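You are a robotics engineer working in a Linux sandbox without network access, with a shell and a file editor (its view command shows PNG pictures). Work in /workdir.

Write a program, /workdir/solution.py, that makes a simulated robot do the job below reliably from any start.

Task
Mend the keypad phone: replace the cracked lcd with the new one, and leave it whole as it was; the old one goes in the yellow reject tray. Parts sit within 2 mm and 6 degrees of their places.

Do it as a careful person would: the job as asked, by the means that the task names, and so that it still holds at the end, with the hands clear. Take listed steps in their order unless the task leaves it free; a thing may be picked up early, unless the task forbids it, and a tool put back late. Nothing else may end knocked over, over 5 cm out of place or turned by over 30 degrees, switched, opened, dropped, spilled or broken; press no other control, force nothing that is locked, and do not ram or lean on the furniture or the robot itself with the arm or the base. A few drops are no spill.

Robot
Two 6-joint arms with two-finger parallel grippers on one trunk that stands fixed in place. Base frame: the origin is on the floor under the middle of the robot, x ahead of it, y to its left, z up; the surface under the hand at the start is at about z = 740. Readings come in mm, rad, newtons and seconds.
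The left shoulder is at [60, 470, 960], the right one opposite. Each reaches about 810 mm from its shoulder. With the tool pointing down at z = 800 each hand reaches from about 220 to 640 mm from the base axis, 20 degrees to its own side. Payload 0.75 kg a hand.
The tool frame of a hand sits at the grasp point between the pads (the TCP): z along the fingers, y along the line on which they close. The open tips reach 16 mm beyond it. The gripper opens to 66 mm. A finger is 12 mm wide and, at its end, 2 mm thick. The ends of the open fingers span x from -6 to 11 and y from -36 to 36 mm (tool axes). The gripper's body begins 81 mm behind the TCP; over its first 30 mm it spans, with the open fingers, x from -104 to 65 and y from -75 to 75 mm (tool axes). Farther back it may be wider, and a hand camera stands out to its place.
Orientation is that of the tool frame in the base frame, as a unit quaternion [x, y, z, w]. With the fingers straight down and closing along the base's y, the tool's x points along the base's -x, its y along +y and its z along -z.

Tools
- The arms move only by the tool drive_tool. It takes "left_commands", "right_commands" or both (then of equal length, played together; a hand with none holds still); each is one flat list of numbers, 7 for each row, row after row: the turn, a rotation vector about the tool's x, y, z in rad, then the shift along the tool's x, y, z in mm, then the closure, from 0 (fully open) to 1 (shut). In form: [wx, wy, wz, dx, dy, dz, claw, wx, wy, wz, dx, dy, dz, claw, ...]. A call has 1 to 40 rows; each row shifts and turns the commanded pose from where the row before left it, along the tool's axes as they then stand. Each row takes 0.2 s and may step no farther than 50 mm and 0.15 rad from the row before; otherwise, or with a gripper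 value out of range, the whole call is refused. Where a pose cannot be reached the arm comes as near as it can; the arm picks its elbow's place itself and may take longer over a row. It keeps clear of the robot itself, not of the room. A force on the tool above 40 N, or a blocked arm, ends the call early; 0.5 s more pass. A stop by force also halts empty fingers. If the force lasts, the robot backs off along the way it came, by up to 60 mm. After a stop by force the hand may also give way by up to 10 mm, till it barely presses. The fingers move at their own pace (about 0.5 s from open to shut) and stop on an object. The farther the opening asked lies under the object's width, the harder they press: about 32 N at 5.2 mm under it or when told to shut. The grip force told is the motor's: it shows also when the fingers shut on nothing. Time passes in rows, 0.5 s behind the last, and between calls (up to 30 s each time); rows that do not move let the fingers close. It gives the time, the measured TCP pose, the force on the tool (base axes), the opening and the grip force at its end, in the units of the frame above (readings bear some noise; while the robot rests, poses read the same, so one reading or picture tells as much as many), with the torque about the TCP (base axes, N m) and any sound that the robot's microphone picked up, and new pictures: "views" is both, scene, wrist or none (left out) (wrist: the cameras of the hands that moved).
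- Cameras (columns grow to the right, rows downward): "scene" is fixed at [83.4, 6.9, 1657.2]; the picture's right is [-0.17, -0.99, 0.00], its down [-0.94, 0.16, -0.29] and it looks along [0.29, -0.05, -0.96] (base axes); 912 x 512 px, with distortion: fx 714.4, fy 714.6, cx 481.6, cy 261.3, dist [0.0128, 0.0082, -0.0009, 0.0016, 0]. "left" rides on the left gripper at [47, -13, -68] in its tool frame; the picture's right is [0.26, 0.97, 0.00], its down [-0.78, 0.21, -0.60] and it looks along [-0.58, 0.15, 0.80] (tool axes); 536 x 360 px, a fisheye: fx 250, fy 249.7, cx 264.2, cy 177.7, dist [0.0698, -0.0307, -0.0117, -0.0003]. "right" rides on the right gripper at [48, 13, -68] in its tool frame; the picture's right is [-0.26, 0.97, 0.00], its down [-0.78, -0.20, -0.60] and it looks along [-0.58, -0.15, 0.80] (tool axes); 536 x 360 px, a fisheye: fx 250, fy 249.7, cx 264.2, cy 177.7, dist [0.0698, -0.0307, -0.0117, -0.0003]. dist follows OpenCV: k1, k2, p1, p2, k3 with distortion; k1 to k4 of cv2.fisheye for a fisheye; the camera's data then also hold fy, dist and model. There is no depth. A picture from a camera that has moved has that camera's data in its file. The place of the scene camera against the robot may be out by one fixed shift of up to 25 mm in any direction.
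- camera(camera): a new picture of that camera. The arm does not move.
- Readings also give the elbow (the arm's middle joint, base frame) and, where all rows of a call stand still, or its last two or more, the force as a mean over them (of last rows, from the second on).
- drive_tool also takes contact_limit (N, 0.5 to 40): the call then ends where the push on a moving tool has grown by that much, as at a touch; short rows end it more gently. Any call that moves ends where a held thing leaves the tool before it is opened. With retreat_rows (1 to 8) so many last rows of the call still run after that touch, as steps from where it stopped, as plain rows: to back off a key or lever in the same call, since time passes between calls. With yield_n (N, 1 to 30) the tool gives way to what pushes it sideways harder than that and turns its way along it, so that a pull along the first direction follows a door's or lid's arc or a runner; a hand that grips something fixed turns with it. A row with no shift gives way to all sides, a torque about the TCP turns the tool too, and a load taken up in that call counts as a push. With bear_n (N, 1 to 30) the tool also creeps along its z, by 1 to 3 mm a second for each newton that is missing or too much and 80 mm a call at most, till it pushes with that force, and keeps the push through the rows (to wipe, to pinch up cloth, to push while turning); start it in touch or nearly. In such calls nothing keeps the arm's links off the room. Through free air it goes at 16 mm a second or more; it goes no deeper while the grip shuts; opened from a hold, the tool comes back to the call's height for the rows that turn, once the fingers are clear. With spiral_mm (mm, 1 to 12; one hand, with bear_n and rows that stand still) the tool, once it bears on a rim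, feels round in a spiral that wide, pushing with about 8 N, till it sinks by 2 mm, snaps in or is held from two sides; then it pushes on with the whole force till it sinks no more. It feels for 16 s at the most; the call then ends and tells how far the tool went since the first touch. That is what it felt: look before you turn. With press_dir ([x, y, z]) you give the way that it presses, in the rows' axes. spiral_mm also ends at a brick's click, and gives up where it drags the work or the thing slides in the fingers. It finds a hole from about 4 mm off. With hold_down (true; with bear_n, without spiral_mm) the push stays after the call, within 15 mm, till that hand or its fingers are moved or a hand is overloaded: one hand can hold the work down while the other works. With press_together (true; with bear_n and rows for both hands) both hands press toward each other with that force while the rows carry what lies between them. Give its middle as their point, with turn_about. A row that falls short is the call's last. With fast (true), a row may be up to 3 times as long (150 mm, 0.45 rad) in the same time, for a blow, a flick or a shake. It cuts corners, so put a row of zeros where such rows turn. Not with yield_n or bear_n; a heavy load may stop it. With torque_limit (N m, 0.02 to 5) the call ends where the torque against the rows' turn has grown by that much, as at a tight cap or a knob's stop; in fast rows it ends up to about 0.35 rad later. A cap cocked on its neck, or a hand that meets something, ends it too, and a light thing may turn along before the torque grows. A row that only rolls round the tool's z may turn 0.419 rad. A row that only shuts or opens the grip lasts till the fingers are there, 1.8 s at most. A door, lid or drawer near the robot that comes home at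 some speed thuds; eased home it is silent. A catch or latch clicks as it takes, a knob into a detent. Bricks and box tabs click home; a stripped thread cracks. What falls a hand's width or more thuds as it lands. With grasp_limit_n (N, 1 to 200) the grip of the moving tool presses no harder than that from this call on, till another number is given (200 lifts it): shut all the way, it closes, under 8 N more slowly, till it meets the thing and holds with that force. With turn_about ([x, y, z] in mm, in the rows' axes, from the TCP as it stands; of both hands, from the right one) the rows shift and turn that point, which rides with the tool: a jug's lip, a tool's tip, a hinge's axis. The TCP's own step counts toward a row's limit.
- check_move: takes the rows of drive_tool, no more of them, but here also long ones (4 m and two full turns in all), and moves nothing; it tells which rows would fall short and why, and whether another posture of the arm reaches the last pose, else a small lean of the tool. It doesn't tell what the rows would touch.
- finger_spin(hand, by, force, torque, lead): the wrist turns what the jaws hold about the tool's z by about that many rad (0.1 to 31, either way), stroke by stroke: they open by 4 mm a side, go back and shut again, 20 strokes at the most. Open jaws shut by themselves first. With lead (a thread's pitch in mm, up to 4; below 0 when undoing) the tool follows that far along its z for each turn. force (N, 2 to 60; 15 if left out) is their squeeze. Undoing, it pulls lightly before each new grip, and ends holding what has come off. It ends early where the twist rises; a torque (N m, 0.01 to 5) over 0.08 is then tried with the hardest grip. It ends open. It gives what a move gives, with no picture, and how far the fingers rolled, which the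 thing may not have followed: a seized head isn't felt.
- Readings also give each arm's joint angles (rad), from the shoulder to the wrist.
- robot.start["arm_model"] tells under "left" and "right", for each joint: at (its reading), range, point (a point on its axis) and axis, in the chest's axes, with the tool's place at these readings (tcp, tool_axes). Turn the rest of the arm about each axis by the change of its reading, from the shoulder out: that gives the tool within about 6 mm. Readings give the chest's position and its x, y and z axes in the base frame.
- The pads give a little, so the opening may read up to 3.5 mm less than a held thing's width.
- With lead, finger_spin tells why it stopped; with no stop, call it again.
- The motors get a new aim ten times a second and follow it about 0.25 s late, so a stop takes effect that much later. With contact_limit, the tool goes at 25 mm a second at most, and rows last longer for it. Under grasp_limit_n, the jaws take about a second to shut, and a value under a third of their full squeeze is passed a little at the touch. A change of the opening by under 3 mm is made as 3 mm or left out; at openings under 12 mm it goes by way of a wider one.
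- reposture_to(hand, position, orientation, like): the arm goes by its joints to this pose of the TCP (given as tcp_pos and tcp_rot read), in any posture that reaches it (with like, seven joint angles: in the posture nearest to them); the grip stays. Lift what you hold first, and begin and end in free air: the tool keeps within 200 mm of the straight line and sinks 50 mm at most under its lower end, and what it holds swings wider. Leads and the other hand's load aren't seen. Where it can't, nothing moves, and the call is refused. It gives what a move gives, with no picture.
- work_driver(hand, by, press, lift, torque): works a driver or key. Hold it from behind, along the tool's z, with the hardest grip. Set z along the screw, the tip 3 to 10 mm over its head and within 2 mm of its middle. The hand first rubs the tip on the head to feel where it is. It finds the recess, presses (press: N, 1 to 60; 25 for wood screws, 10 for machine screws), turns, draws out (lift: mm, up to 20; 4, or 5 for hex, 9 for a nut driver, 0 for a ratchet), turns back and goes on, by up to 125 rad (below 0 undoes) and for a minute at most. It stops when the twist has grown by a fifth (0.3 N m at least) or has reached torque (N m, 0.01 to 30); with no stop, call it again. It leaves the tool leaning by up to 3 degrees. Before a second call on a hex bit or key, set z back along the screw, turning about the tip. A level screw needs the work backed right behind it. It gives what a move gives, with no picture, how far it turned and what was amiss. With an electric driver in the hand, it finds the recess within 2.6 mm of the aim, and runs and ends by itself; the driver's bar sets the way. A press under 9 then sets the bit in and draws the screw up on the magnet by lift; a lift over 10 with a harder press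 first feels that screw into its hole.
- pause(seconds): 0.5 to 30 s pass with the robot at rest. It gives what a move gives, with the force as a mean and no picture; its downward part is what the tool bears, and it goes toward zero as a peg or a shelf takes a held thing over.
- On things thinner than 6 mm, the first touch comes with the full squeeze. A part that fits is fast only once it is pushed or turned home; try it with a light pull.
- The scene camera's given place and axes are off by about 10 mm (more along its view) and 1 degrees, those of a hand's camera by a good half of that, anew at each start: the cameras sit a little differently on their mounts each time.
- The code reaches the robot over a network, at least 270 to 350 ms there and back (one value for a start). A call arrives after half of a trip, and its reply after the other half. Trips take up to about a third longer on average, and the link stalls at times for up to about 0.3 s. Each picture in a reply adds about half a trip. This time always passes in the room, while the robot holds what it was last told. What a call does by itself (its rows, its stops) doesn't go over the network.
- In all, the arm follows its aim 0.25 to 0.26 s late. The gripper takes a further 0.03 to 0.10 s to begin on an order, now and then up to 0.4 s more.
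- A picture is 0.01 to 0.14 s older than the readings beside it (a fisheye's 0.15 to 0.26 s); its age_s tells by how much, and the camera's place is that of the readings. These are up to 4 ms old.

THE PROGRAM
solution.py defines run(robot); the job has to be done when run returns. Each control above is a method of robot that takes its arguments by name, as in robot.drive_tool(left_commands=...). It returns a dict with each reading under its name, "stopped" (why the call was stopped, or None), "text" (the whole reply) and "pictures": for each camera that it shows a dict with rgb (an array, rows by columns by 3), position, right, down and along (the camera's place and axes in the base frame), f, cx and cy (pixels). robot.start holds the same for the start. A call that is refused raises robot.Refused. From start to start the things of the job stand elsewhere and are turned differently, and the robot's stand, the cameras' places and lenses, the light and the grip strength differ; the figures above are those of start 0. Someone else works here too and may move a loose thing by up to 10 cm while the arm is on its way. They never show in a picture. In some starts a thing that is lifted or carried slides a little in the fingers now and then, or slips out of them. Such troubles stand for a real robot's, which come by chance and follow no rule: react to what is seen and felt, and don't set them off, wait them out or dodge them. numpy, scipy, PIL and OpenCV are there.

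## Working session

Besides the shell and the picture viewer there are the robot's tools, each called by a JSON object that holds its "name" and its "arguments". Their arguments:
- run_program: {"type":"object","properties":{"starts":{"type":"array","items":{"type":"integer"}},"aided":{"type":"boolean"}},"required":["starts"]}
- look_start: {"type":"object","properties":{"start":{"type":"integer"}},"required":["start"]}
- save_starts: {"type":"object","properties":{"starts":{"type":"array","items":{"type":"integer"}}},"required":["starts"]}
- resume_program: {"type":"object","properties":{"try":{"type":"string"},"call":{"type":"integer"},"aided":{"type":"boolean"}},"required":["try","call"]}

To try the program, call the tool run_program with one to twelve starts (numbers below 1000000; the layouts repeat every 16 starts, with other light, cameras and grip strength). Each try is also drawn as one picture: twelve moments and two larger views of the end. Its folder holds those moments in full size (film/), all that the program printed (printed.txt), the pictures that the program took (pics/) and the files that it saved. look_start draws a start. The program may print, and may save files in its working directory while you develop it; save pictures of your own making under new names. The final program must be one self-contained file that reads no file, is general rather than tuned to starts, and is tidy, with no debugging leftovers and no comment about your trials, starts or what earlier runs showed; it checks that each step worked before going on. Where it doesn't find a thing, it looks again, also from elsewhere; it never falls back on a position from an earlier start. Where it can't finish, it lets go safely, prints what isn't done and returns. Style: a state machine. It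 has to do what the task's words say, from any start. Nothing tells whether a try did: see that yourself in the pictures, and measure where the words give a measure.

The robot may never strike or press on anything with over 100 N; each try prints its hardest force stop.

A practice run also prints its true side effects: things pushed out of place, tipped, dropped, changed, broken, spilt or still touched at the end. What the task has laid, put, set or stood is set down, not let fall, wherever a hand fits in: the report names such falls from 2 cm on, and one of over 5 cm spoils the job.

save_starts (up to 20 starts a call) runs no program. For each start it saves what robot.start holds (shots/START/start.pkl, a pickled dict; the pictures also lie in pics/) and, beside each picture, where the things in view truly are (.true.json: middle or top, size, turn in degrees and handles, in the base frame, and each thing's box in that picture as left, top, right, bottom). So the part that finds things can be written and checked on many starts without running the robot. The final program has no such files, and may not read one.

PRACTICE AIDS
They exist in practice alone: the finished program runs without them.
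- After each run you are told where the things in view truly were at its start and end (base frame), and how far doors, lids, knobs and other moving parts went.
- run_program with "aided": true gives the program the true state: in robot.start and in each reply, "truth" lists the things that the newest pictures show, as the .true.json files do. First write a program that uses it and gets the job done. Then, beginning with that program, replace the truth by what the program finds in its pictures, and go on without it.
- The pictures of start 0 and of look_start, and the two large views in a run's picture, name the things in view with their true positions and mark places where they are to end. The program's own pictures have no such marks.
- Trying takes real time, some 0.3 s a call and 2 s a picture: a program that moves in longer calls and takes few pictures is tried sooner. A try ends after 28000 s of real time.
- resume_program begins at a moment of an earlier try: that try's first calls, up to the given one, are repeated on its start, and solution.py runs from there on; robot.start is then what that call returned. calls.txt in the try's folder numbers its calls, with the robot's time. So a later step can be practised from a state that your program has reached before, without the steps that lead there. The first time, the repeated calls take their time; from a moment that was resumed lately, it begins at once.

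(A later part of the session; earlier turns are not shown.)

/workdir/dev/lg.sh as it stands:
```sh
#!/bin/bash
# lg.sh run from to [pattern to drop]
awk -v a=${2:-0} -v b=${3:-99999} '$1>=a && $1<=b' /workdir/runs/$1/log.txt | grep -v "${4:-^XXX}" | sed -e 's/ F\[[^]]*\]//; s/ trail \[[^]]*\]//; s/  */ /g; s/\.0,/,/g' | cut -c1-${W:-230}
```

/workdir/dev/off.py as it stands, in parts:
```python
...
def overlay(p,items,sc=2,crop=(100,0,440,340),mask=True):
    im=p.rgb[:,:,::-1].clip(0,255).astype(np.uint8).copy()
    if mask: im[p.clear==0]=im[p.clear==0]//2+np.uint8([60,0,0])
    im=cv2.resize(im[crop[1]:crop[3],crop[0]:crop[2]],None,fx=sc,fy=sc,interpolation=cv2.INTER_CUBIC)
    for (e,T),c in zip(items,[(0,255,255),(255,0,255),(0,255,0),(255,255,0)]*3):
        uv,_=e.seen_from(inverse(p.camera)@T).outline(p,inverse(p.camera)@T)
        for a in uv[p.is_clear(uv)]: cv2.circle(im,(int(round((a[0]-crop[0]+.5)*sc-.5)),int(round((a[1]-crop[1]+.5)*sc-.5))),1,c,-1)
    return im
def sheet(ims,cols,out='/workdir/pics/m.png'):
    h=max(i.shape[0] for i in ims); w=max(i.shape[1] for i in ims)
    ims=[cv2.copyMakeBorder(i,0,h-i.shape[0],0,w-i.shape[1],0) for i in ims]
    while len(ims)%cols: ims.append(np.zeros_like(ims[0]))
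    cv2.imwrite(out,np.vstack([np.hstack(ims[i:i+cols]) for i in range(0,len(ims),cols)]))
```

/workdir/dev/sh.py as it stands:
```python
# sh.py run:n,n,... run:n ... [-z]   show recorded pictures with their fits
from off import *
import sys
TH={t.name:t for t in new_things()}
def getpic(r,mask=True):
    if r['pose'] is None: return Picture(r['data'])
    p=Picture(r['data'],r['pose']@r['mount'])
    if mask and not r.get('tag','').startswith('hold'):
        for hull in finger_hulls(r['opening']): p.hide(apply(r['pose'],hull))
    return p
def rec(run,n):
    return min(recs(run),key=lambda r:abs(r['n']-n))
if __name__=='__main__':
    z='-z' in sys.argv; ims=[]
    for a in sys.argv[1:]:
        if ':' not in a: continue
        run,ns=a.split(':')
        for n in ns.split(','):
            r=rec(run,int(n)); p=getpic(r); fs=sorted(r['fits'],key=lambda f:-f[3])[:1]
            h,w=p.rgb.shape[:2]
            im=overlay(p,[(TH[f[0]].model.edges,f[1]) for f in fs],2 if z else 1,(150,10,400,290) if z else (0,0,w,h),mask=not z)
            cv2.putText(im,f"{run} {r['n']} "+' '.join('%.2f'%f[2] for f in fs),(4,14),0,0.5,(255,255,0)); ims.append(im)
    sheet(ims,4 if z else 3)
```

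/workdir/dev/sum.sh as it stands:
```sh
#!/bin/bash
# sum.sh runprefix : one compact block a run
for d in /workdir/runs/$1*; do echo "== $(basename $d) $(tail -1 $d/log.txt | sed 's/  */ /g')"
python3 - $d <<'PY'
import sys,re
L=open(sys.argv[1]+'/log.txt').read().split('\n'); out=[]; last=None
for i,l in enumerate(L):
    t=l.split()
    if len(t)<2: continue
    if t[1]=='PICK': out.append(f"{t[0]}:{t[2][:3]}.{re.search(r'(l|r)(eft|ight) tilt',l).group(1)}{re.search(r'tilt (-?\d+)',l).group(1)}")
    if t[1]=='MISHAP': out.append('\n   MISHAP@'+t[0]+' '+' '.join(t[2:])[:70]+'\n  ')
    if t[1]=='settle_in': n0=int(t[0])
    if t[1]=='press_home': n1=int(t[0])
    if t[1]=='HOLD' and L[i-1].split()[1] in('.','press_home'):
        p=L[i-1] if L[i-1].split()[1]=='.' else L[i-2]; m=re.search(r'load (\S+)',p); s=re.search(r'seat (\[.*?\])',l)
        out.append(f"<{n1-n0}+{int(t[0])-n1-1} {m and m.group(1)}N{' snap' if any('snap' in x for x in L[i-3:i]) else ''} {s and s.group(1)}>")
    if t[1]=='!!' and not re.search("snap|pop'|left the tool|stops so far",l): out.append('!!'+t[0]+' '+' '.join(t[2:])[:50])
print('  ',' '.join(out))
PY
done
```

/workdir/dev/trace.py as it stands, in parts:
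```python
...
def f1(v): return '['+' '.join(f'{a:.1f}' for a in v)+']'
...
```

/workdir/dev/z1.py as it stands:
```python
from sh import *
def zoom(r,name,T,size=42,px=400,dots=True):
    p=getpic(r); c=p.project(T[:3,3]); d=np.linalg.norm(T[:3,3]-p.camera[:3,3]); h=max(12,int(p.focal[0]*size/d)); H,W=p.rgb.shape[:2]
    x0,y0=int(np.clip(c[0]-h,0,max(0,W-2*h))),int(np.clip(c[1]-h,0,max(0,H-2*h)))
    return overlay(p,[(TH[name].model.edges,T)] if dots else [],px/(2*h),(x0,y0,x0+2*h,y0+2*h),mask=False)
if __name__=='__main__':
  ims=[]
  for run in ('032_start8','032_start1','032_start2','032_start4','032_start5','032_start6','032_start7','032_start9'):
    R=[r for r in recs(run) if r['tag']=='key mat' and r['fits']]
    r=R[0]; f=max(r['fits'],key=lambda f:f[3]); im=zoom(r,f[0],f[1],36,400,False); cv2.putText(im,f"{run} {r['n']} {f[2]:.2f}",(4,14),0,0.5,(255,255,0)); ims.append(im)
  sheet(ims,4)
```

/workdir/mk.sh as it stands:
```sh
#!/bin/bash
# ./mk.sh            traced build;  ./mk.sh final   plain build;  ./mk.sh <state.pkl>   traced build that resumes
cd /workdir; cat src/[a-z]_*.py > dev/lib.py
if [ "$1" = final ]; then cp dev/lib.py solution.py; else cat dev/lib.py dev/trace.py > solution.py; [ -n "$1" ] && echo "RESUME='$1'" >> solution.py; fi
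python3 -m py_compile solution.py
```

```bash
cd /workdir && grep -h "DROPPED\|DRAG\|glide" runs/034*/log.txt | sed 's/  */ /g' | cut -c1-190; W=200 dev/lg.sh 034_start16 55 125 | grep -v "fly\|====" | cut -c1-150 | head -60; cd dev; python3 sh.py 034_start16:64,110,250 034_start21:64,110 034_start28:60
```

```text
 47 glide l [349.1 23.3 803.9] F[7.1 -10.0 -2.8] op 48.8 by [-24.3 -2.4 4.8][-0.2 -0.2 0.3] zerr 3.9 TRUE [376.0, 30.0, 770.0] y-90.0 t0 [767.0, 774.0]
 50 DROPPED fascia TRUE [351.0, 29.0, 789.0] y-90.0 t0 [785.0, 792.0] -> TRUE [346.0, 28.0, 761.0] y-87.0 t48 [740.0, 781.0]
 57 DRAG fascia [341.2 24.2 764.9] yaw -85.1 rp [47.0 -0.7]
 111 DRAG fascia [345.4 24.8 767.4] yaw -86.2 rp [65.2 -0.6]
 166 DRAG fascia [345.5 25.1 767.4] yaw -86.3 rp [65.1 -0.5]
 218 DRAG fascia [345.8 25.1 767.5] yaw -86.2 rp [65.6 -0.5]
 49 glide l [397.2 85.6 805.9] F[8.7 -8.1 -3.0] op 48.8 by [-28.6 1.1 8.3][-0.4 -0.5 -0.2] zerr 7.4 TRUE [426.0, 80.0, 770.0] y-90.0 t0 [767.0, 774.0]
 52 DROPPED fascia TRUE [396.0, 82.0, 792.0] y-90.0 t0 [789.0, 796.0] -> TRUE [391.0, 68.0, 761.0] y-90.0 t48 [740.0, 781.0]
 59 DRAG fascia [387.7 74.7 762.3] yaw -95.0 rp [45.5 0.8]
 108 DRAG fascia [392.0 74.1 762.1] yaw -91.6 rp [45.4 0.8]
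 157 DRAG fascia [394.3 74.7 763.8] yaw -92.0 rp [53.7 0.7]
 208 DRAG fascia [396.0 75.2 765.1] yaw -92.4 rp [63.6 0.9]
 61 glide l [453.2 69.3 807.6] F[10.4 -9.6 -3.4] op 48.7 by [-20.3 -2.8 5.8][-0.3 -0.3 -0.1] zerr 5.8 TRUE [476.0, 80.0, 770.0] y-90.0 t0 [767.0, 774.0]
 64 DROPPED fascia TRUE [455.0, 78.0, 792.0] y-90.0 t0 [789.0, 796.0] -> TRUE [403.0, 79.0, 743.0] y-93.0 t180 [740.0, 747.0]
 48 glide r [395.8 -65.9 803.0] F[7.1 8.9 -3.1] op 48.8 by [-28.4 0.6 8.7][0.4 -0.4 0.0] zerr 6.5 TRUE [426.0, -70.0, 770.0] y-90.0 t0 [767.0, 774.0]
 51 DROPPED fascia TRUE [396.0, -71.0, 791.0] y-90.0 t0 [787.0, 794.0] -> TRUE [394.0, -69.0, 761.0] y-91.0 t48 [740.0, 781.0]
 58 DRAG fascia [394.8 -68.4 760.2] yaw -88.7 rp [49.2 -1.4]
 104 DRAG fascia [399.6 -68.4 761.5] yaw -89.5 rp [56.4 -1.3]
 151 DRAG fascia [401.1 -68.4 763.3] yaw -89.2 rp [65.9 -1.6]
 197 DRAG fascia [401.3 -68.5 763.5] yaw -89.1 rp [66.8 -1.5]
 56 land l [340.6 20.1 846.3] op 65.8 miss [1.1 0.4 4.4][-0.5 -0.2 0.3]
 57 SIGHT fascia 0.89/247 S 0.89/247 off 0.2 [341.2 24.2 764.9] yaw -85.1 rp [47.0 -0.7] tips [1.0 47.1 45.2] TRUE [346, 28, 761.0] y-87.0 t48 [740, 7
 57 PICK fascia left tilt 0 strain [479.8 -9.3]
 57 DRAG fascia [341.2 24.2 764.9] yaw -85.1 rp [47.0 -0.7]
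 58 , l [339.7 20.4 845.1] op 0.0 load -0.1
 58 open 0.0 l [339.7 20.4 845.1] op 0.0 23.1
 59 , l [341.1 20.9 807.0] op 0.0 load 1.5
 59 land l [341.1 20.9 807.0] op 0.0 miss [0.4 -0.3 -4.1][0.3 0.2 -0.0]
 60 , l [341.0 20.6 801.5] op 0.0 load -0.9
 61 , l [341.4 20.3 795.9] op 0.0 load -1.0
 62 , l [341.0 20.7 791.9] op 0.0 load -0.9
 63 , l [341.1 20.9 788.5] op 0.0 load -0.9
 64 , l [340.6 21.6 785.9] op 0.0 load -1.2
 65 , l [340.7 21.9 784.9] op 0.0 load -1.5
 65 sink True l [340.7 21.9 784.9] op 0.0 miss [0.8 -1.3 -0.0][-0.1 -0.1 -0.0] load -1.5
 66 , l [340.2 22.4 782.4] op 0.0 load -1.0
 67 , l [340.4 21.9 780.5] op 0.0 load 0.0
 68 , l [340.3 20.6 780.4] op 0.0 load -0.1
 69 , l [339.8 20.1 780.1] op 0.0 load 0.4
 70 , l [339.7 18.7 779.6] op 0.0 load 1.2
 71 , l [338.0 18.1 777.7] op 0.0 load 1.6
 72 , l [337.1 17.3 776.5] op 0.0 load 1.4
 73 , l [336.0 17.0 775.6] op 0.0 load 2.3
 74 , l [335.4 16.5 774.3] op 0.0 load 1.6
 75 , l [334.7 15.8 773.6] op 0.0 load 2.2
 76 , l [334.1 14.9 772.7] op 0.0 load 2.2
 77 , l [333.3 14.4 771.7] op 0.0 load 2.8
 78 , l [333.0 14.2 771.2] op 0.0 load 5.8
 78 touch True l [333.0 14.2 771.2] op 0.0 part load 5.8
 79 , l [333.2 18.8 766.8] op 0.0 load -0.3
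 80 , l [333.3 18.6 766.5] op 0.0 load 3.3
 81 , l [333.7 23.3 760.7] op 0.0 load -1.3
 82 , l [333.8 23.0 759.2] op 0.0 load -0.5
 83 , l [333.6 22.7 758.1] op 0.0 load -0.5
 84 , l [333.5 22.7 757.8] op 0.0 load 2.6
 85 , l [333.5 22.7 757.7] op 0.0 load 6.4
 86 , l [333.5 22.6 757.8] op 0.0 load 7.6
 87 , l [333.4 22.7 757.8] op 0.0 load 5.7
 88 , l [333.3 22.7 757.8] op 0.0 load 5.4
 89 , l [333.2 22.7 757.9] op 0.0 load 3.4
 90 , l [331.7 23.4 758.0] op 0.0 load 4.6
 91 , l [331.5 23.4 758.0] op 0.0 load 4.9
 92 , l [331.4 23.4 758.0] op 0.0 load 7.0
 93 , l [331.3 23.4 758.1] op 0.0 load 5.9
 94 , l [329.2 23.7 758.1] op 0.0 load 6.2
 95 , l [329.0 23.6 758.1] op 0.0 load 6.4
 96 , l [326.1 23.7 758.1] op 0.0 load 7.2
 97 , l [325.2 23.8 758.0] op 0.0 load 7.2
 98 , l [323.9 23.6 758.1] op 0.0 load 7.3
 99 , l [322.7 23.5 758.3] op 0.0 load 8.3
 100 , l [322.2 23.4 758.2] op 0.0 load 9.8
 101 , l [320.1 23.0 758.3] op 0.0 load 8.6
 102 , l [314.8 21.9 758.2] op 0.0 load 8.0
 103 , l [313.4 22.4 778.1] op 0.0 load -8.0
 103 lift l [313.4 22.4 778.1] op 0.0 by [-1.4 0.5 19.9][0.1 0.3 0.2]
 103 MISHAP the fascia lay badly and had to be drawn clear 
 104 lift l [313.1 23.0 798.7] op 0.0 by [-0.3 0.6 20.6][0.0 -0.0 0.2]
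 107 land l [314.9 20.6 830.1] op 66.0 miss [-0.2 1.4 2.9][-0.2 -0.2 -0.5]
 108 SIGHT fascia 0.29/81x S 0.52/141x L 0.85/231 off 52.8 [345.5 26.1 767.3] yaw -86.1 rp [65.2 -0.7] tips [0.2 29.3 47.7] TRUE [351, 29, 764.0] y-88
 110 land l [345.6 22.1 856.0] op 66.0 miss [0.2 0.4 -2.7][0.2 0.1 0.1]
```

View /workdir/pics/m.png

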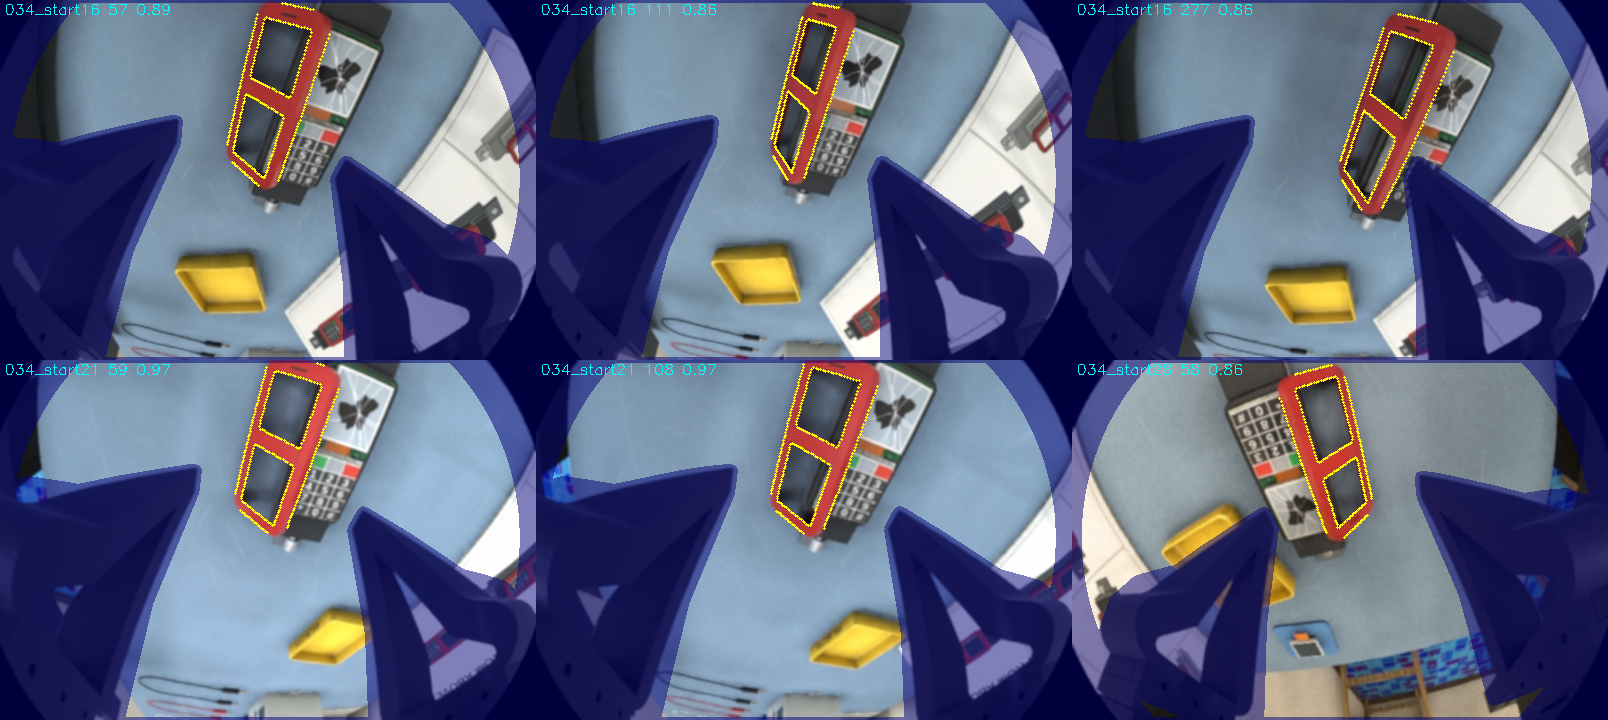

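```bash
cd /workdir/dev && cat > z6.py <<'EOF'
from z1 import *
ims=[]
for run,n in (('032_start6',32),('032_start6',252),('032_start6',208),('032_start5',266)):
    r=rec(run,n); p=getpic(r); print(run,r['n'],r['tag'],f1(p.camera[:3,3]))
    im=overlay(p,[],2,(80,0,480,360),mask=False); cv2.putText(im,f"{run} {r['n']}",(4,14),0,0.5,(255,255,0)); ims.append(im)
sheet(ims,2)
EOF
python3 z6.py
```

```text
032_start6 32 fascia [367.9 72.5 921.7]
032_start6 252 fascia [266.2 192.9 900.0]
032_start6 208 key mat [292.0 86.4 895.9]
032_start5 266 cracked LCD [316.0 -74.3 893.4]
```

View /workdir/pics/m.png

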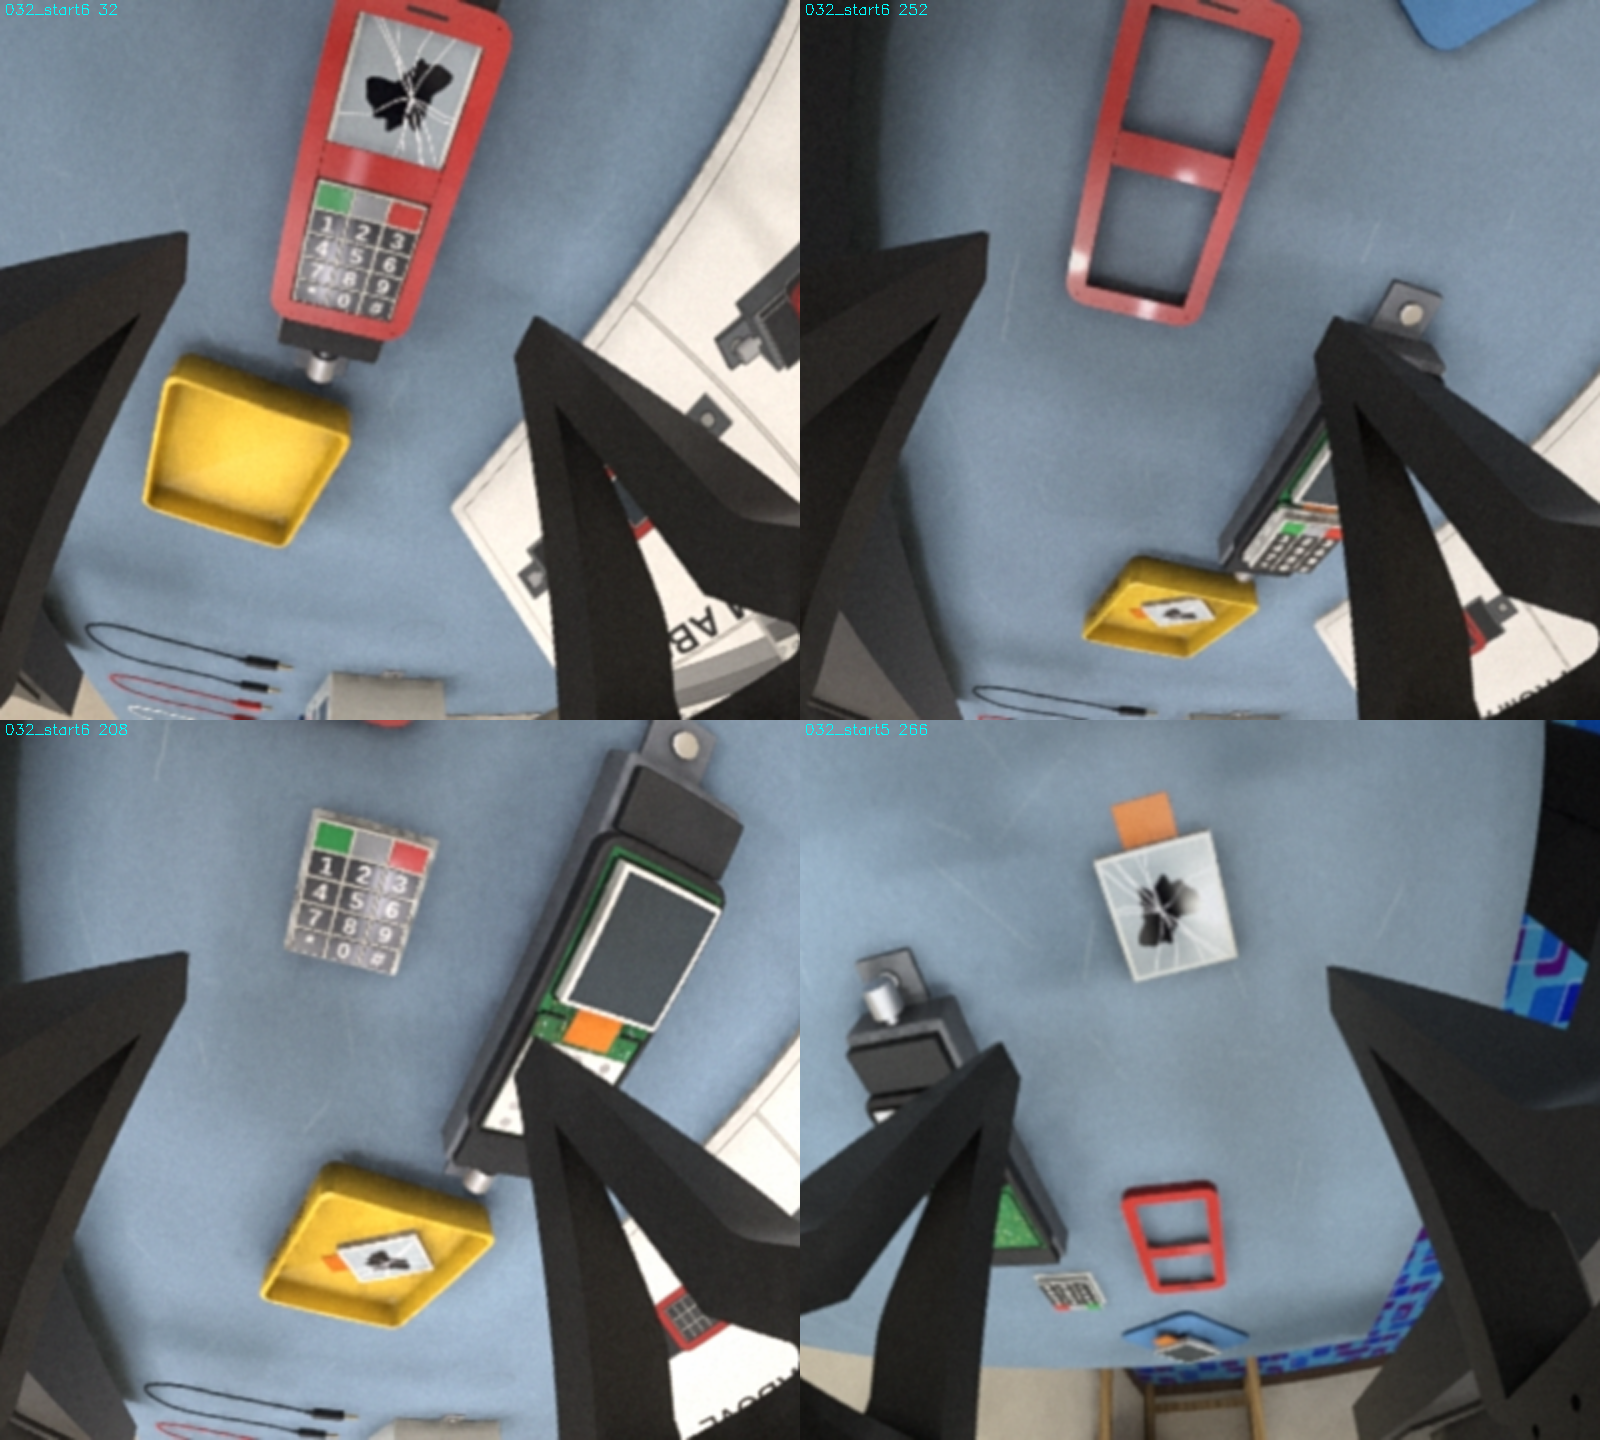

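```bash
cd /workdir && ./mk.sh
```

```text
(no output)
```

{"name": "run_program", "arguments": {"starts": [2,4,8,9,10,11,14,15], "aided": true}}

```text
start 2: the program ran to its end; ended at 204 s after 106 calls; force stops 0; side effects: none; picture: runs/035_start2/film.png
truly, at the start (base frame, mm): key mat middle [376.0, -47.0, 772.0], turned -90.0 degrees; keypad phone body middle [376.0, -20.0, 764.0], turned -90.0 degrees; new lcd middle [397.0, 142.0, 754.0], turned -53.0 degrees; fascia middle [376.0, -20.0, 770.0], turned -90.0 degrees; cracked lcd middle [376.0, 0.0, 770.0], turned -90.0 degrees; yellow reject tray top [320.0, -284.0, 744.0], turned -88.0 degrees; spares board middle [393.0, 147.0, 746.0], turned -53.0 degrees; reject tray middle [320.0, -284.0, 751.0], turned -88.0 degrees; keypad leaflet middle [594.0, -58.0, 873.0], turned -94.0 degrees
truly, at the end (base frame, mm): key mat middle [376.0, -47.0, 772.0], turned -90.0 degrees; keypad phone body middle [376.0, -20.0, 764.0], turned -90.0 degrees; new lcd middle [397.0, 142.0, 754.0], turned -53.0 degrees; fascia middle [350.0, -29.0, 764.0], turned -87.0 degrees; cracked lcd middle [376.0, 0.0, 770.0], turned -90.0 degrees; yellow reject tray top [320.0, -284.0, 744.0], turned -88.0 degrees; black test lead middle [268.0, -570.0, 742.0]; reject tray middle [320.0, -284.0, 751.0], turned -88.0 degrees; black test plug middle [395.0, -520.0, 745.0], turned -90.0 degrees; black test plug middle [395.0, -620.0, 745.0], turned -90.0 degrees; spares board middle [393.0, 147.0, 746.0], turned -53.0 degrees
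truly, parts that move: supply switch slides from 0 (shut) to 14 (open) mm: 0 at the start, 0 to 0 on the way, 0 at the end
While trying to take the fascia off: the fascia slipped out of the fingers.
While trying to take the fascia off: the fascia lay badly and had to be drawn clear.
Cannot take the fascia off: there is no room within reach for the fascia.
Not done: take the fascia off; take the key mat off; see where the LCD sits; put the cracked LCD in the tray; fit the new LCD; fit the key mat; fit the fascia.

start 4: the program ran to its end; ended at 604 s after 339 calls; force stops 0; side effects: none; picture: runs/035_start4/film.png
truly, at the start (base frame, mm): key mat middle [426.0, -46.0, 772.0], turned -90.0 degrees; keypad phone body middle [426.0, -20.0, 764.0], turned -90.0 degrees; new lcd middle [352.0, 119.0, 754.0], turned -58.0 degrees; fascia middle [426.0, -20.0, 770.0], turned -90.0 degrees; cracked lcd middle [426.0, 0.0, 770.0], turned -90.0 degrees; yellow reject tray top [425.0, -213.0, 744.0], turned -59.0 degrees; reject tray middle [425.0, -213.0, 751.0], turned -59.0 degrees; spares board middle [348.0, 125.0, 746.0], turned -58.0 degrees; keypad leaflet middle [707.0, -92.0, 873.0], turned -75.0 degrees; black test plug middle [445.0, -520.0, 745.0], turned -90.0 degrees
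truly, at the end (base frame, mm): key mat middle [426.0, -46.0, 772.0], turned -90.0 degrees; keypad phone body middle [426.0, -20.0, 764.0], turned -90.0 degrees; new lcd middle [426.0, 0.0, 770.0], turned -90.0 degrees; fascia middle [426.0, -20.0, 770.0], turned -90.0 degrees; cracked lcd middle [420.0, -208.0, 746.0], turned -148.0 degrees; yellow reject tray top [426.0, -213.0, 744.0], turned -58.0 degrees; black test lead middle [318.0, -570.0, 742.0]; black test plug middle [445.0, -520.0, 745.0], turned -90.0 degrees; black test plug middle [445.0, -620.0, 745.0], turned -90.0 degrees; reject tray middle [426.0, -213.0, 751.0], turned -58.0 degrees; spares board middle [348.0, 125.0, 746.0], turned -58.0 degrees; supply switch middle [586.0, -603.0, 817.0], slid to 0.0 (shut 0.0, open 14.0)
truly, parts that move: supply switch slides from 0 (shut) to 14 (open) mm: 0 at the start, 0 to 0 on the way, 0 at the end
While trying to take the key mat off: the key mat slipped out of the fingers.
The phone is mended.

start 8: the program ran to its end; ended at 1295 s after 769 calls; force stops 2, the hardest at 43 N; side effects: none; picture: runs/035_start8/film.png
truly, at the start (base frame, mm): key mat middle [376.0, 4.0, 772.0], turned -90.0 degrees; keypad phone body middle [376.0, 30.0, 764.0], turned -90.0 degrees; new lcd middle [320.0, 155.0, 754.0], turned -97.0 degrees; fascia middle [376.0, 30.0, 770.0], turned -90.0 degrees; cracked lcd middle [376.0, 50.0, 770.0], turned -90.0 degrees; yellow reject tray top [345.0, -155.0, 744.0], turned -71.0 degrees; spares board middle [321.0, 162.0, 746.0], turned -97.0 degrees; reject tray middle [345.0, -155.0, 751.0], turned -71.0 degrees; keypad leaflet middle [604.0, 71.0, 873.0], turned -81.0 degrees
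truly, at the end (base frame, mm): key mat middle [273.0, 124.0, 748.0], turned -96.0 degrees; keypad phone body middle [376.0, 30.0, 764.0], turned -90.0 degrees; new lcd middle [374.0, 53.0, 771.0], turned -88.0 degrees; fascia middle [286.0, 32.0, 743.0], turned -88.0 degrees; cracked lcd middle [339.0, -150.0, 746.0], turned -131.0 degrees; yellow reject tray top [346.0, -154.0, 744.0], turned -71.0 degrees; black test lead middle [268.0, -520.0, 742.0]; black test plug middle [395.0, -470.0, 745.0], turned -90.0 degrees; black test plug middle [395.0, -570.0, 745.0], turned -90.0 degrees; supply switch middle [536.0, -553.0, 817.0], slid to 0.0 (shut 0.0, open 14.0); spares board middle [315.0, 151.0, 746.0], turned -96.0 degrees; reject tray middle [346.0, -154.0, 751.0], turned -71.0 degrees
truly, parts that move: supply switch slides from 0 (shut) to 14 (open) mm: 0 at the start, 0 to 0 on the way, 0 at the end
While trying to fit the fascia: the left arm was stopped on its way.
While trying to fit the fascia: the left arm was stopped on its way.
The fascia did not go home.
While trying to fit the key mat: the key mat lay badly and had to be drawn clear.
While trying to fit the key mat: the key mat lay badly and had to be drawn clear.
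Cannot fit the key mat: there is no room within reach for the key mat.
Not done: fit the key mat; fit the fascia.

start 9: the program ran to its end; ended at 510 s after 309 calls; force stops 0; side effects: none; picture: runs/035_start9/film.png
truly, at the start (base frame, mm): key mat middle [376.0, 53.0, 772.0], turned -90.0 degrees; keypad phone body middle [376.0, 80.0, 764.0], turned -90.0 degrees; new lcd middle [323.0, 258.0, 754.0], turned -74.0 degrees; fascia middle [376.0, 80.0, 770.0], turned -90.0 degrees; cracked lcd middle [376.0, 100.0, 770.0], turned -90.0 degrees; yellow reject tray top [342.0, -118.0, 744.0], turned -74.0 degrees; reject tray middle [342.0, -118.0, 751.0], turned -74.0 degrees; spares board middle [321.0, 265.0, 746.0], turned -74.0 degrees; keypad leaflet middle [676.0, -8.0, 873.0], turned -96.0 degrees; black test plug middle [395.0, -420.0, 745.0], turned -90.0 degrees
truly, at the end (base frame, mm): key mat middle [376.0, 53.0, 772.0], turned -90.0 degrees; keypad phone body middle [376.0, 80.0, 764.0], turned -90.0 degrees; new lcd middle [376.0, 100.0, 770.0], turned -90.0 degrees; fascia middle [376.0, 80.0, 770.0], turned -90.0 degrees; cracked lcd middle [345.0, -121.0, 746.0], turned -69.0 degrees; yellow reject tray top [342.0, -119.0, 744.0], turned -74.0 degrees; black test lead middle [268.0, -470.0, 742.0]; black test plug middle [395.0, -420.0, 745.0], turned -90.0 degrees; black test plug middle [395.0, -520.0, 745.0], turned -90.0 degrees; spares board middle [321.0, 265.0, 746.0], turned -74.0 degrees; supply switch middle [536.0, -503.0, 817.0], slid to 0.0 (shut 0.0, open 14.0); reject tray middle [342.0, -119.0, 751.0], turned -74.0 degrees
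truly, parts that move: supply switch slides from 0 (shut) to 14 (open) mm: 0 at the start, 0 to 0 on the way, 0 at the end
While trying to fit the fascia: the fascia slipped out of the fingers.
The phone is mended.

start 10: the program ran to its end; ended at 643 s after 360 calls; force stops 0; side effects: none; picture: runs/035_start10/film.png
truly, at the start (base frame, mm): key mat middle [476.0, 53.0, 772.0], turned -90.0 degrees; keypad phone body middle [476.0, 80.0, 764.0], turned -90.0 degrees; new lcd middle [567.0, 301.0, 754.0], turned -102.0 degrees; fascia middle [476.0, 80.0, 770.0], turned -90.0 degrees; cracked lcd middle [476.0, 100.0, 770.0], turned -90.0 degrees; yellow reject tray top [424.0, -85.0, 744.0], turned -58.0 degrees; reject tray middle [424.0, -85.0, 751.0], turned -58.0 degrees; spares board middle [568.0, 308.0, 746.0], turned -102.0 degrees; keypad leaflet middle [769.0, 161.0, 873.0], turned -78.0 degrees; black test plug middle [495.0, -420.0, 745.0], turned -90.0 degrees
truly, at the end (base frame, mm): key mat middle [476.0, 54.0, 772.0], turned -90.0 degrees; keypad phone body middle [476.0, 80.0, 764.0], turned -90.0 degrees; new lcd middle [476.0, 100.0, 770.0], turned -89.0 degrees; fascia middle [476.0, 80.0, 770.0], turned -90.0 degrees; cracked lcd middle [425.0, -86.0, 746.0], turned -58.0 degrees; yellow reject tray top [425.0, -86.0, 744.0], turned -58.0 degrees; black test lead middle [368.0, -470.0, 742.0]; black test plug middle [495.0, -420.0, 745.0], turned -90.0 degrees; black test plug middle [495.0, -520.0, 745.0], turned -90.0 degrees
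While trying to fit the key mat: the key mat has moved.
While trying to fit the key mat: the key mat is not where it was.
The phone is mended.

start 11: the program ran to its end; ended at 568 s after 319 calls; force stops 0; side effects: none; picture: runs/035_start11/film.png
truly, at the start (base frame, mm): key mat middle [426.0, -47.0, 772.0], turned -90.0 degrees; keypad phone body middle [426.0, -20.0, 764.0], turned -90.0 degrees; new lcd middle [346.0, 152.0, 754.0], turned -105.0 degrees; fascia middle [426.0, -20.0, 770.0], turned -90.0 degrees; cracked lcd middle [426.0, 0.0, 770.0], turned -90.0 degrees; yellow reject tray top [439.0, -255.0, 744.0], turned -66.0 degrees; spares board middle [348.0, 158.0, 746.0], turned -105.0 degrees; reject tray middle [439.0, -255.0, 751.0], turned -66.0 degrees; keypad leaflet middle [645.0, 73.0, 873.0], turned -82.0 degrees
truly, at the end (base frame, mm): key mat middle [426.0, -46.0, 772.0], turned -90.0 degrees; keypad phone body middle [426.0, -20.0, 764.0], turned -90.0 degrees; new lcd middle [426.0, 0.0, 770.0], turned -90.0 degrees; fascia middle [426.0, -20.0, 770.0], turned -90.0 degrees; cracked lcd middle [446.0, -268.0, 746.0], turned -157.0 degrees; yellow reject tray top [440.0, -255.0, 744.0], turned -66.0 degrees; black test lead middle [318.0, -570.0, 742.0]; black test plug middle [445.0, -520.0, 745.0], turned -90.0 degrees; reject tray middle [440.0, -255.0, 751.0], turned -66.0 degrees; black test plug middle [445.0, -620.0, 745.0], turned -90.0 degrees; spares board middle [348.0, 158.0, 746.0], turned -105.0 degrees
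truly, parts that move: supply switch slides from 0 (shut) to 14 (open) mm: 0 at the start, 0 to 0 on the way, 0 at the end
The phone is mended.

start 14: the program ran to its end; ended at 638 s after 356 calls; force stops 0; side effects: none; picture: runs/035_start14/film.png
truly, at the start (base frame, mm): key mat middle [376.0, -46.0, 772.0], turned -90.0 degrees; keypad phone body middle [376.0, -20.0, 764.0], turned -90.0 degrees; new lcd middle [374.0, 217.0, 754.0], turned -112.0 degrees; fascia middle [376.0, -20.0, 770.0], turned -90.0 degrees; cracked lcd middle [376.0, 0.0, 770.0], turned -90.0 degrees; yellow reject tray top [493.0, -56.0, 744.0], turned 64.0 degrees; reject tray middle [493.0, -56.0, 751.0], turned 64.0 degrees; spares board middle [377.0, 224.0, 746.0], turned -112.0 degrees; keypad leaflet middle [697.0, -75.0, 873.0], turned -83.0 degrees
truly, at the end (base frame, mm): key mat middle [376.0, -47.0, 772.0], turned -90.0 degrees; keypad phone body middle [376.0, -20.0, 764.0], turned -90.0 degrees; new lcd middle [376.0, 0.0, 770.0], turned -90.0 degrees; fascia middle [376.0, -20.0, 770.0], turned -90.0 degrees; cracked lcd middle [495.0, -57.0, 746.0], turned -132.0 degrees; yellow reject tray top [494.0, -55.0, 744.0], turned 64.0 degrees; black test lead middle [268.0, -570.0, 742.0]; black test plug middle [395.0, -520.0, 745.0], turned -90.0 degrees; spares board middle [377.0, 224.0, 746.0], turned -112.0 degrees; black test plug middle [395.0, -620.0, 745.0], turned -90.0 degrees; supply switch middle [536.0, -603.0, 817.0], slid to 0.0 (shut 0.0, open 14.0)
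truly, parts that move: supply switch slides from 0 (shut) to 14 (open) mm: 0 at the start, 0 to 0 on the way, 0 at the end
The phone is mended.

start 15: the program ran to its end; ended at 569 s after 349 calls; force stops 0; side effects: none; picture: runs/035_start15/film.png
truly, at the start (base frame, mm): key mat middle [426.0, -97.0, 772.0], turned -90.0 degrees; keypad phone body middle [426.0, -70.0, 764.0], turned -90.0 degrees; new lcd middle [364.0, 53.0, 754.0], turned -105.0 degrees; fascia middle [426.0, -70.0, 770.0], turned -90.0 degrees; cracked lcd middle [426.0, -50.0, 770.0], turned -90.0 degrees; yellow reject tray top [376.0, -258.0, 744.0], turned -78.0 degrees; spares board middle [366.0, 60.0, 746.0], turned -105.0 degrees; reject tray middle [376.0, -258.0, 751.0], turned -78.0 degrees
truly, at the end (base frame, mm): key mat middle [426.0, -96.0, 772.0], turned -90.0 degrees; keypad phone body middle [426.0, -70.0, 764.0], turned -90.0 degrees; new lcd middle [426.0, -50.0, 770.0], turned -90.0 degrees; fascia middle [426.0, -70.0, 770.0], turned -90.0 degrees; cracked lcd middle [371.0, -251.0, 746.0], turned -137.0 degrees; yellow reject tray top [376.0, -257.0, 744.0], turned -78.0 degrees; black test lead middle [318.0, -620.0, 742.0]; reject tray middle [376.0, -257.0, 751.0], turned -78.0 degrees; black test plug middle [445.0, -570.0, 745.0], turned -90.0 degrees; black test plug middle [445.0, -670.0, 745.0], turned -90.0 degrees
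While trying to take the key mat off: the key mat slipped out of the fingers.
While trying to fit the fascia: the fascia slipped out of the fingers.
The phone is mended.
```

```bash
cd /workdir; ls; wc -l src/*.py; cat mk.sh; dev/sum.sh 035
```

```text
__pycache__
dev
mk.sh
pics
runs
shots
solution.py
src
src_v1
src_v2
src_v3
src_v4
src_v5
start0
tools_ov.py
  105 src/a_geo.py
   91 src/b_pic.py
  175 src/c_fit.py
  204 src/d_models.py
  288 src/e_hand.py
  548 src/f_job.py
 1411 total
#!/bin/bash
# ./mk.sh            traced build;  ./mk.sh final   plain build;  ./mk.sh <state.pkl>   traced build that resumes
cd /workdir; cat src/[a-z]_*.py > dev/lib.py
if [ "$1" = final ]; then cp dev/lib.py solution.py; else cat dev/lib.py dev/trace.py > solution.py; [ -n "$1" ] && echo "RESUME='$1'" >> solution.py; fi
python3 -m py_compile solution.py
== 035_start10  360 end wall 381
   35:fas.l0 75:key.l-8 141:cra.l-24 179:new.l0 <6+6 10.5N snap [0.4 0.3 -0.5]> 223:key.l-8 
   MISHAP@226 the key mat has moved
   
   MISHAP@243 the key mat is not where it was
   256:key.l-8 <8+9 7.3N [0.2 0.4 -0.2]> 302:fas.l0
== 035_start11  319 end wall 309
   33:fas.r-4 66:key.r0 137:cra.r-12 171:new.l-8 <7+8 14.1N snap [0.3 0.1 -0.4]> 222:key.r0 <10+4 9.1N [-0.4 0.4 -0.4]> 268:fas.r-4 <9+13 22.1N snap [0.2 0.7 -0.0]>
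== 035_start14  356 end wall 324
   36:fas.r0 71:key.r0 141:cra.r-12 210:new.l0 <3+7 14.0N snap [0.3 0.0 -0.7]> 252:key.r0 <10+8 7.2N [-0.1 0.3 -0.2]> 314:fas.r0 <6+8 18.0N snap [0.2 0.1 -0.3]>
== 035_start15  349 end wall 301
   36:fas.r0 68:key.r0 
   MISHAP@91 the key mat slipped out of the fingers
   97:key.r0 152:cra.r0 194:new.r-12 <10+4 8.6N snap [-0.3 0.4 -0.4]> 238:key.r0 <5+3 7.4N [-0.4 1.2 -0.3]> 278:fas.r0 
   MISHAP@298 the fascia slipped out of the fingers
   304:fas.r0 <7+11 20.9N snap [-0.3 0.5 -0.2]>
== 035_start2  106 end wall 121
   37:fas.r0 
   MISHAP@49 the fascia slipped out of the fingers
   58:fas.r0 
   MISHAP@103 the fascia lay badly and had to be drawn clear
  
== 035_start4  339 end wall 309
   27:fas.r-4 57:key.r0 
   MISHAP@71 the key mat slipped out of the fingers
   79:key.r0 143:cra.r-8 200:new.l-12 <2+9 16.9N snap [0.2 -0.0 -0.3]> 245:key.r0 <6+6 7.7N [-0.1 0.2 -0.4]> 289:fas.r-4 <9+12 23.4N snap [-0.0 0.4 -0.2]>
== 035_start8  769 end wall 750
   35:fas.l0 65:key.l0 113:cra.r-12 150:new.l0 <0+5 16.0N snap [0.8 0.7 0.3]> 191:key.l0 <9+6 8.4N [0.3 -0.1 -0.2]> 236:fas.l0 <5+19 22.8N [0.6 0.2 2.4]> <12+22 34.8N [2.6 0.2 5.3]> 
   MISHAP@366 the left arm was stopped on its way
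   380:fas.l0 <0+24 29.9N [-0.3 -1.5 4.9]> <12+23 34.4N [1.6 2.3 7.1]> !!497 stopped in row 2 (left hand): the force on the too 
   MISHAP@497 the left arm was stopped on its way
   512:fas.l0 <9+24 31.4N [0.3 1.3 7.4]> <12+21 35.6N [0.6 2.1 7.7]> <11+24 36.2N [1.8 0.9 11.3]> 671:key.l-4 709:key.l0 
   MISHAP@730 the key mat lay badly and had to be drawn clear
   738:key.l0 
   MISHAP@757 the key mat lay badly and had to be drawn clear
  
== 035_start9  309 end wall 275
   26:fas.l0 60:key.l0 121:cra.l-20 159:new.l0 <7+6 14.0N snap [0.5 0.1 -0.2]> 205:key.l0 <5+3 8.9N [0.4 0.6 -0.1]> 244:fas.l0 
   MISHAP@261 the fascia slipped out of the fingers
   270:fas.l0 <3+6 19.8N snap [0.3 0.5 -0.2]>
```

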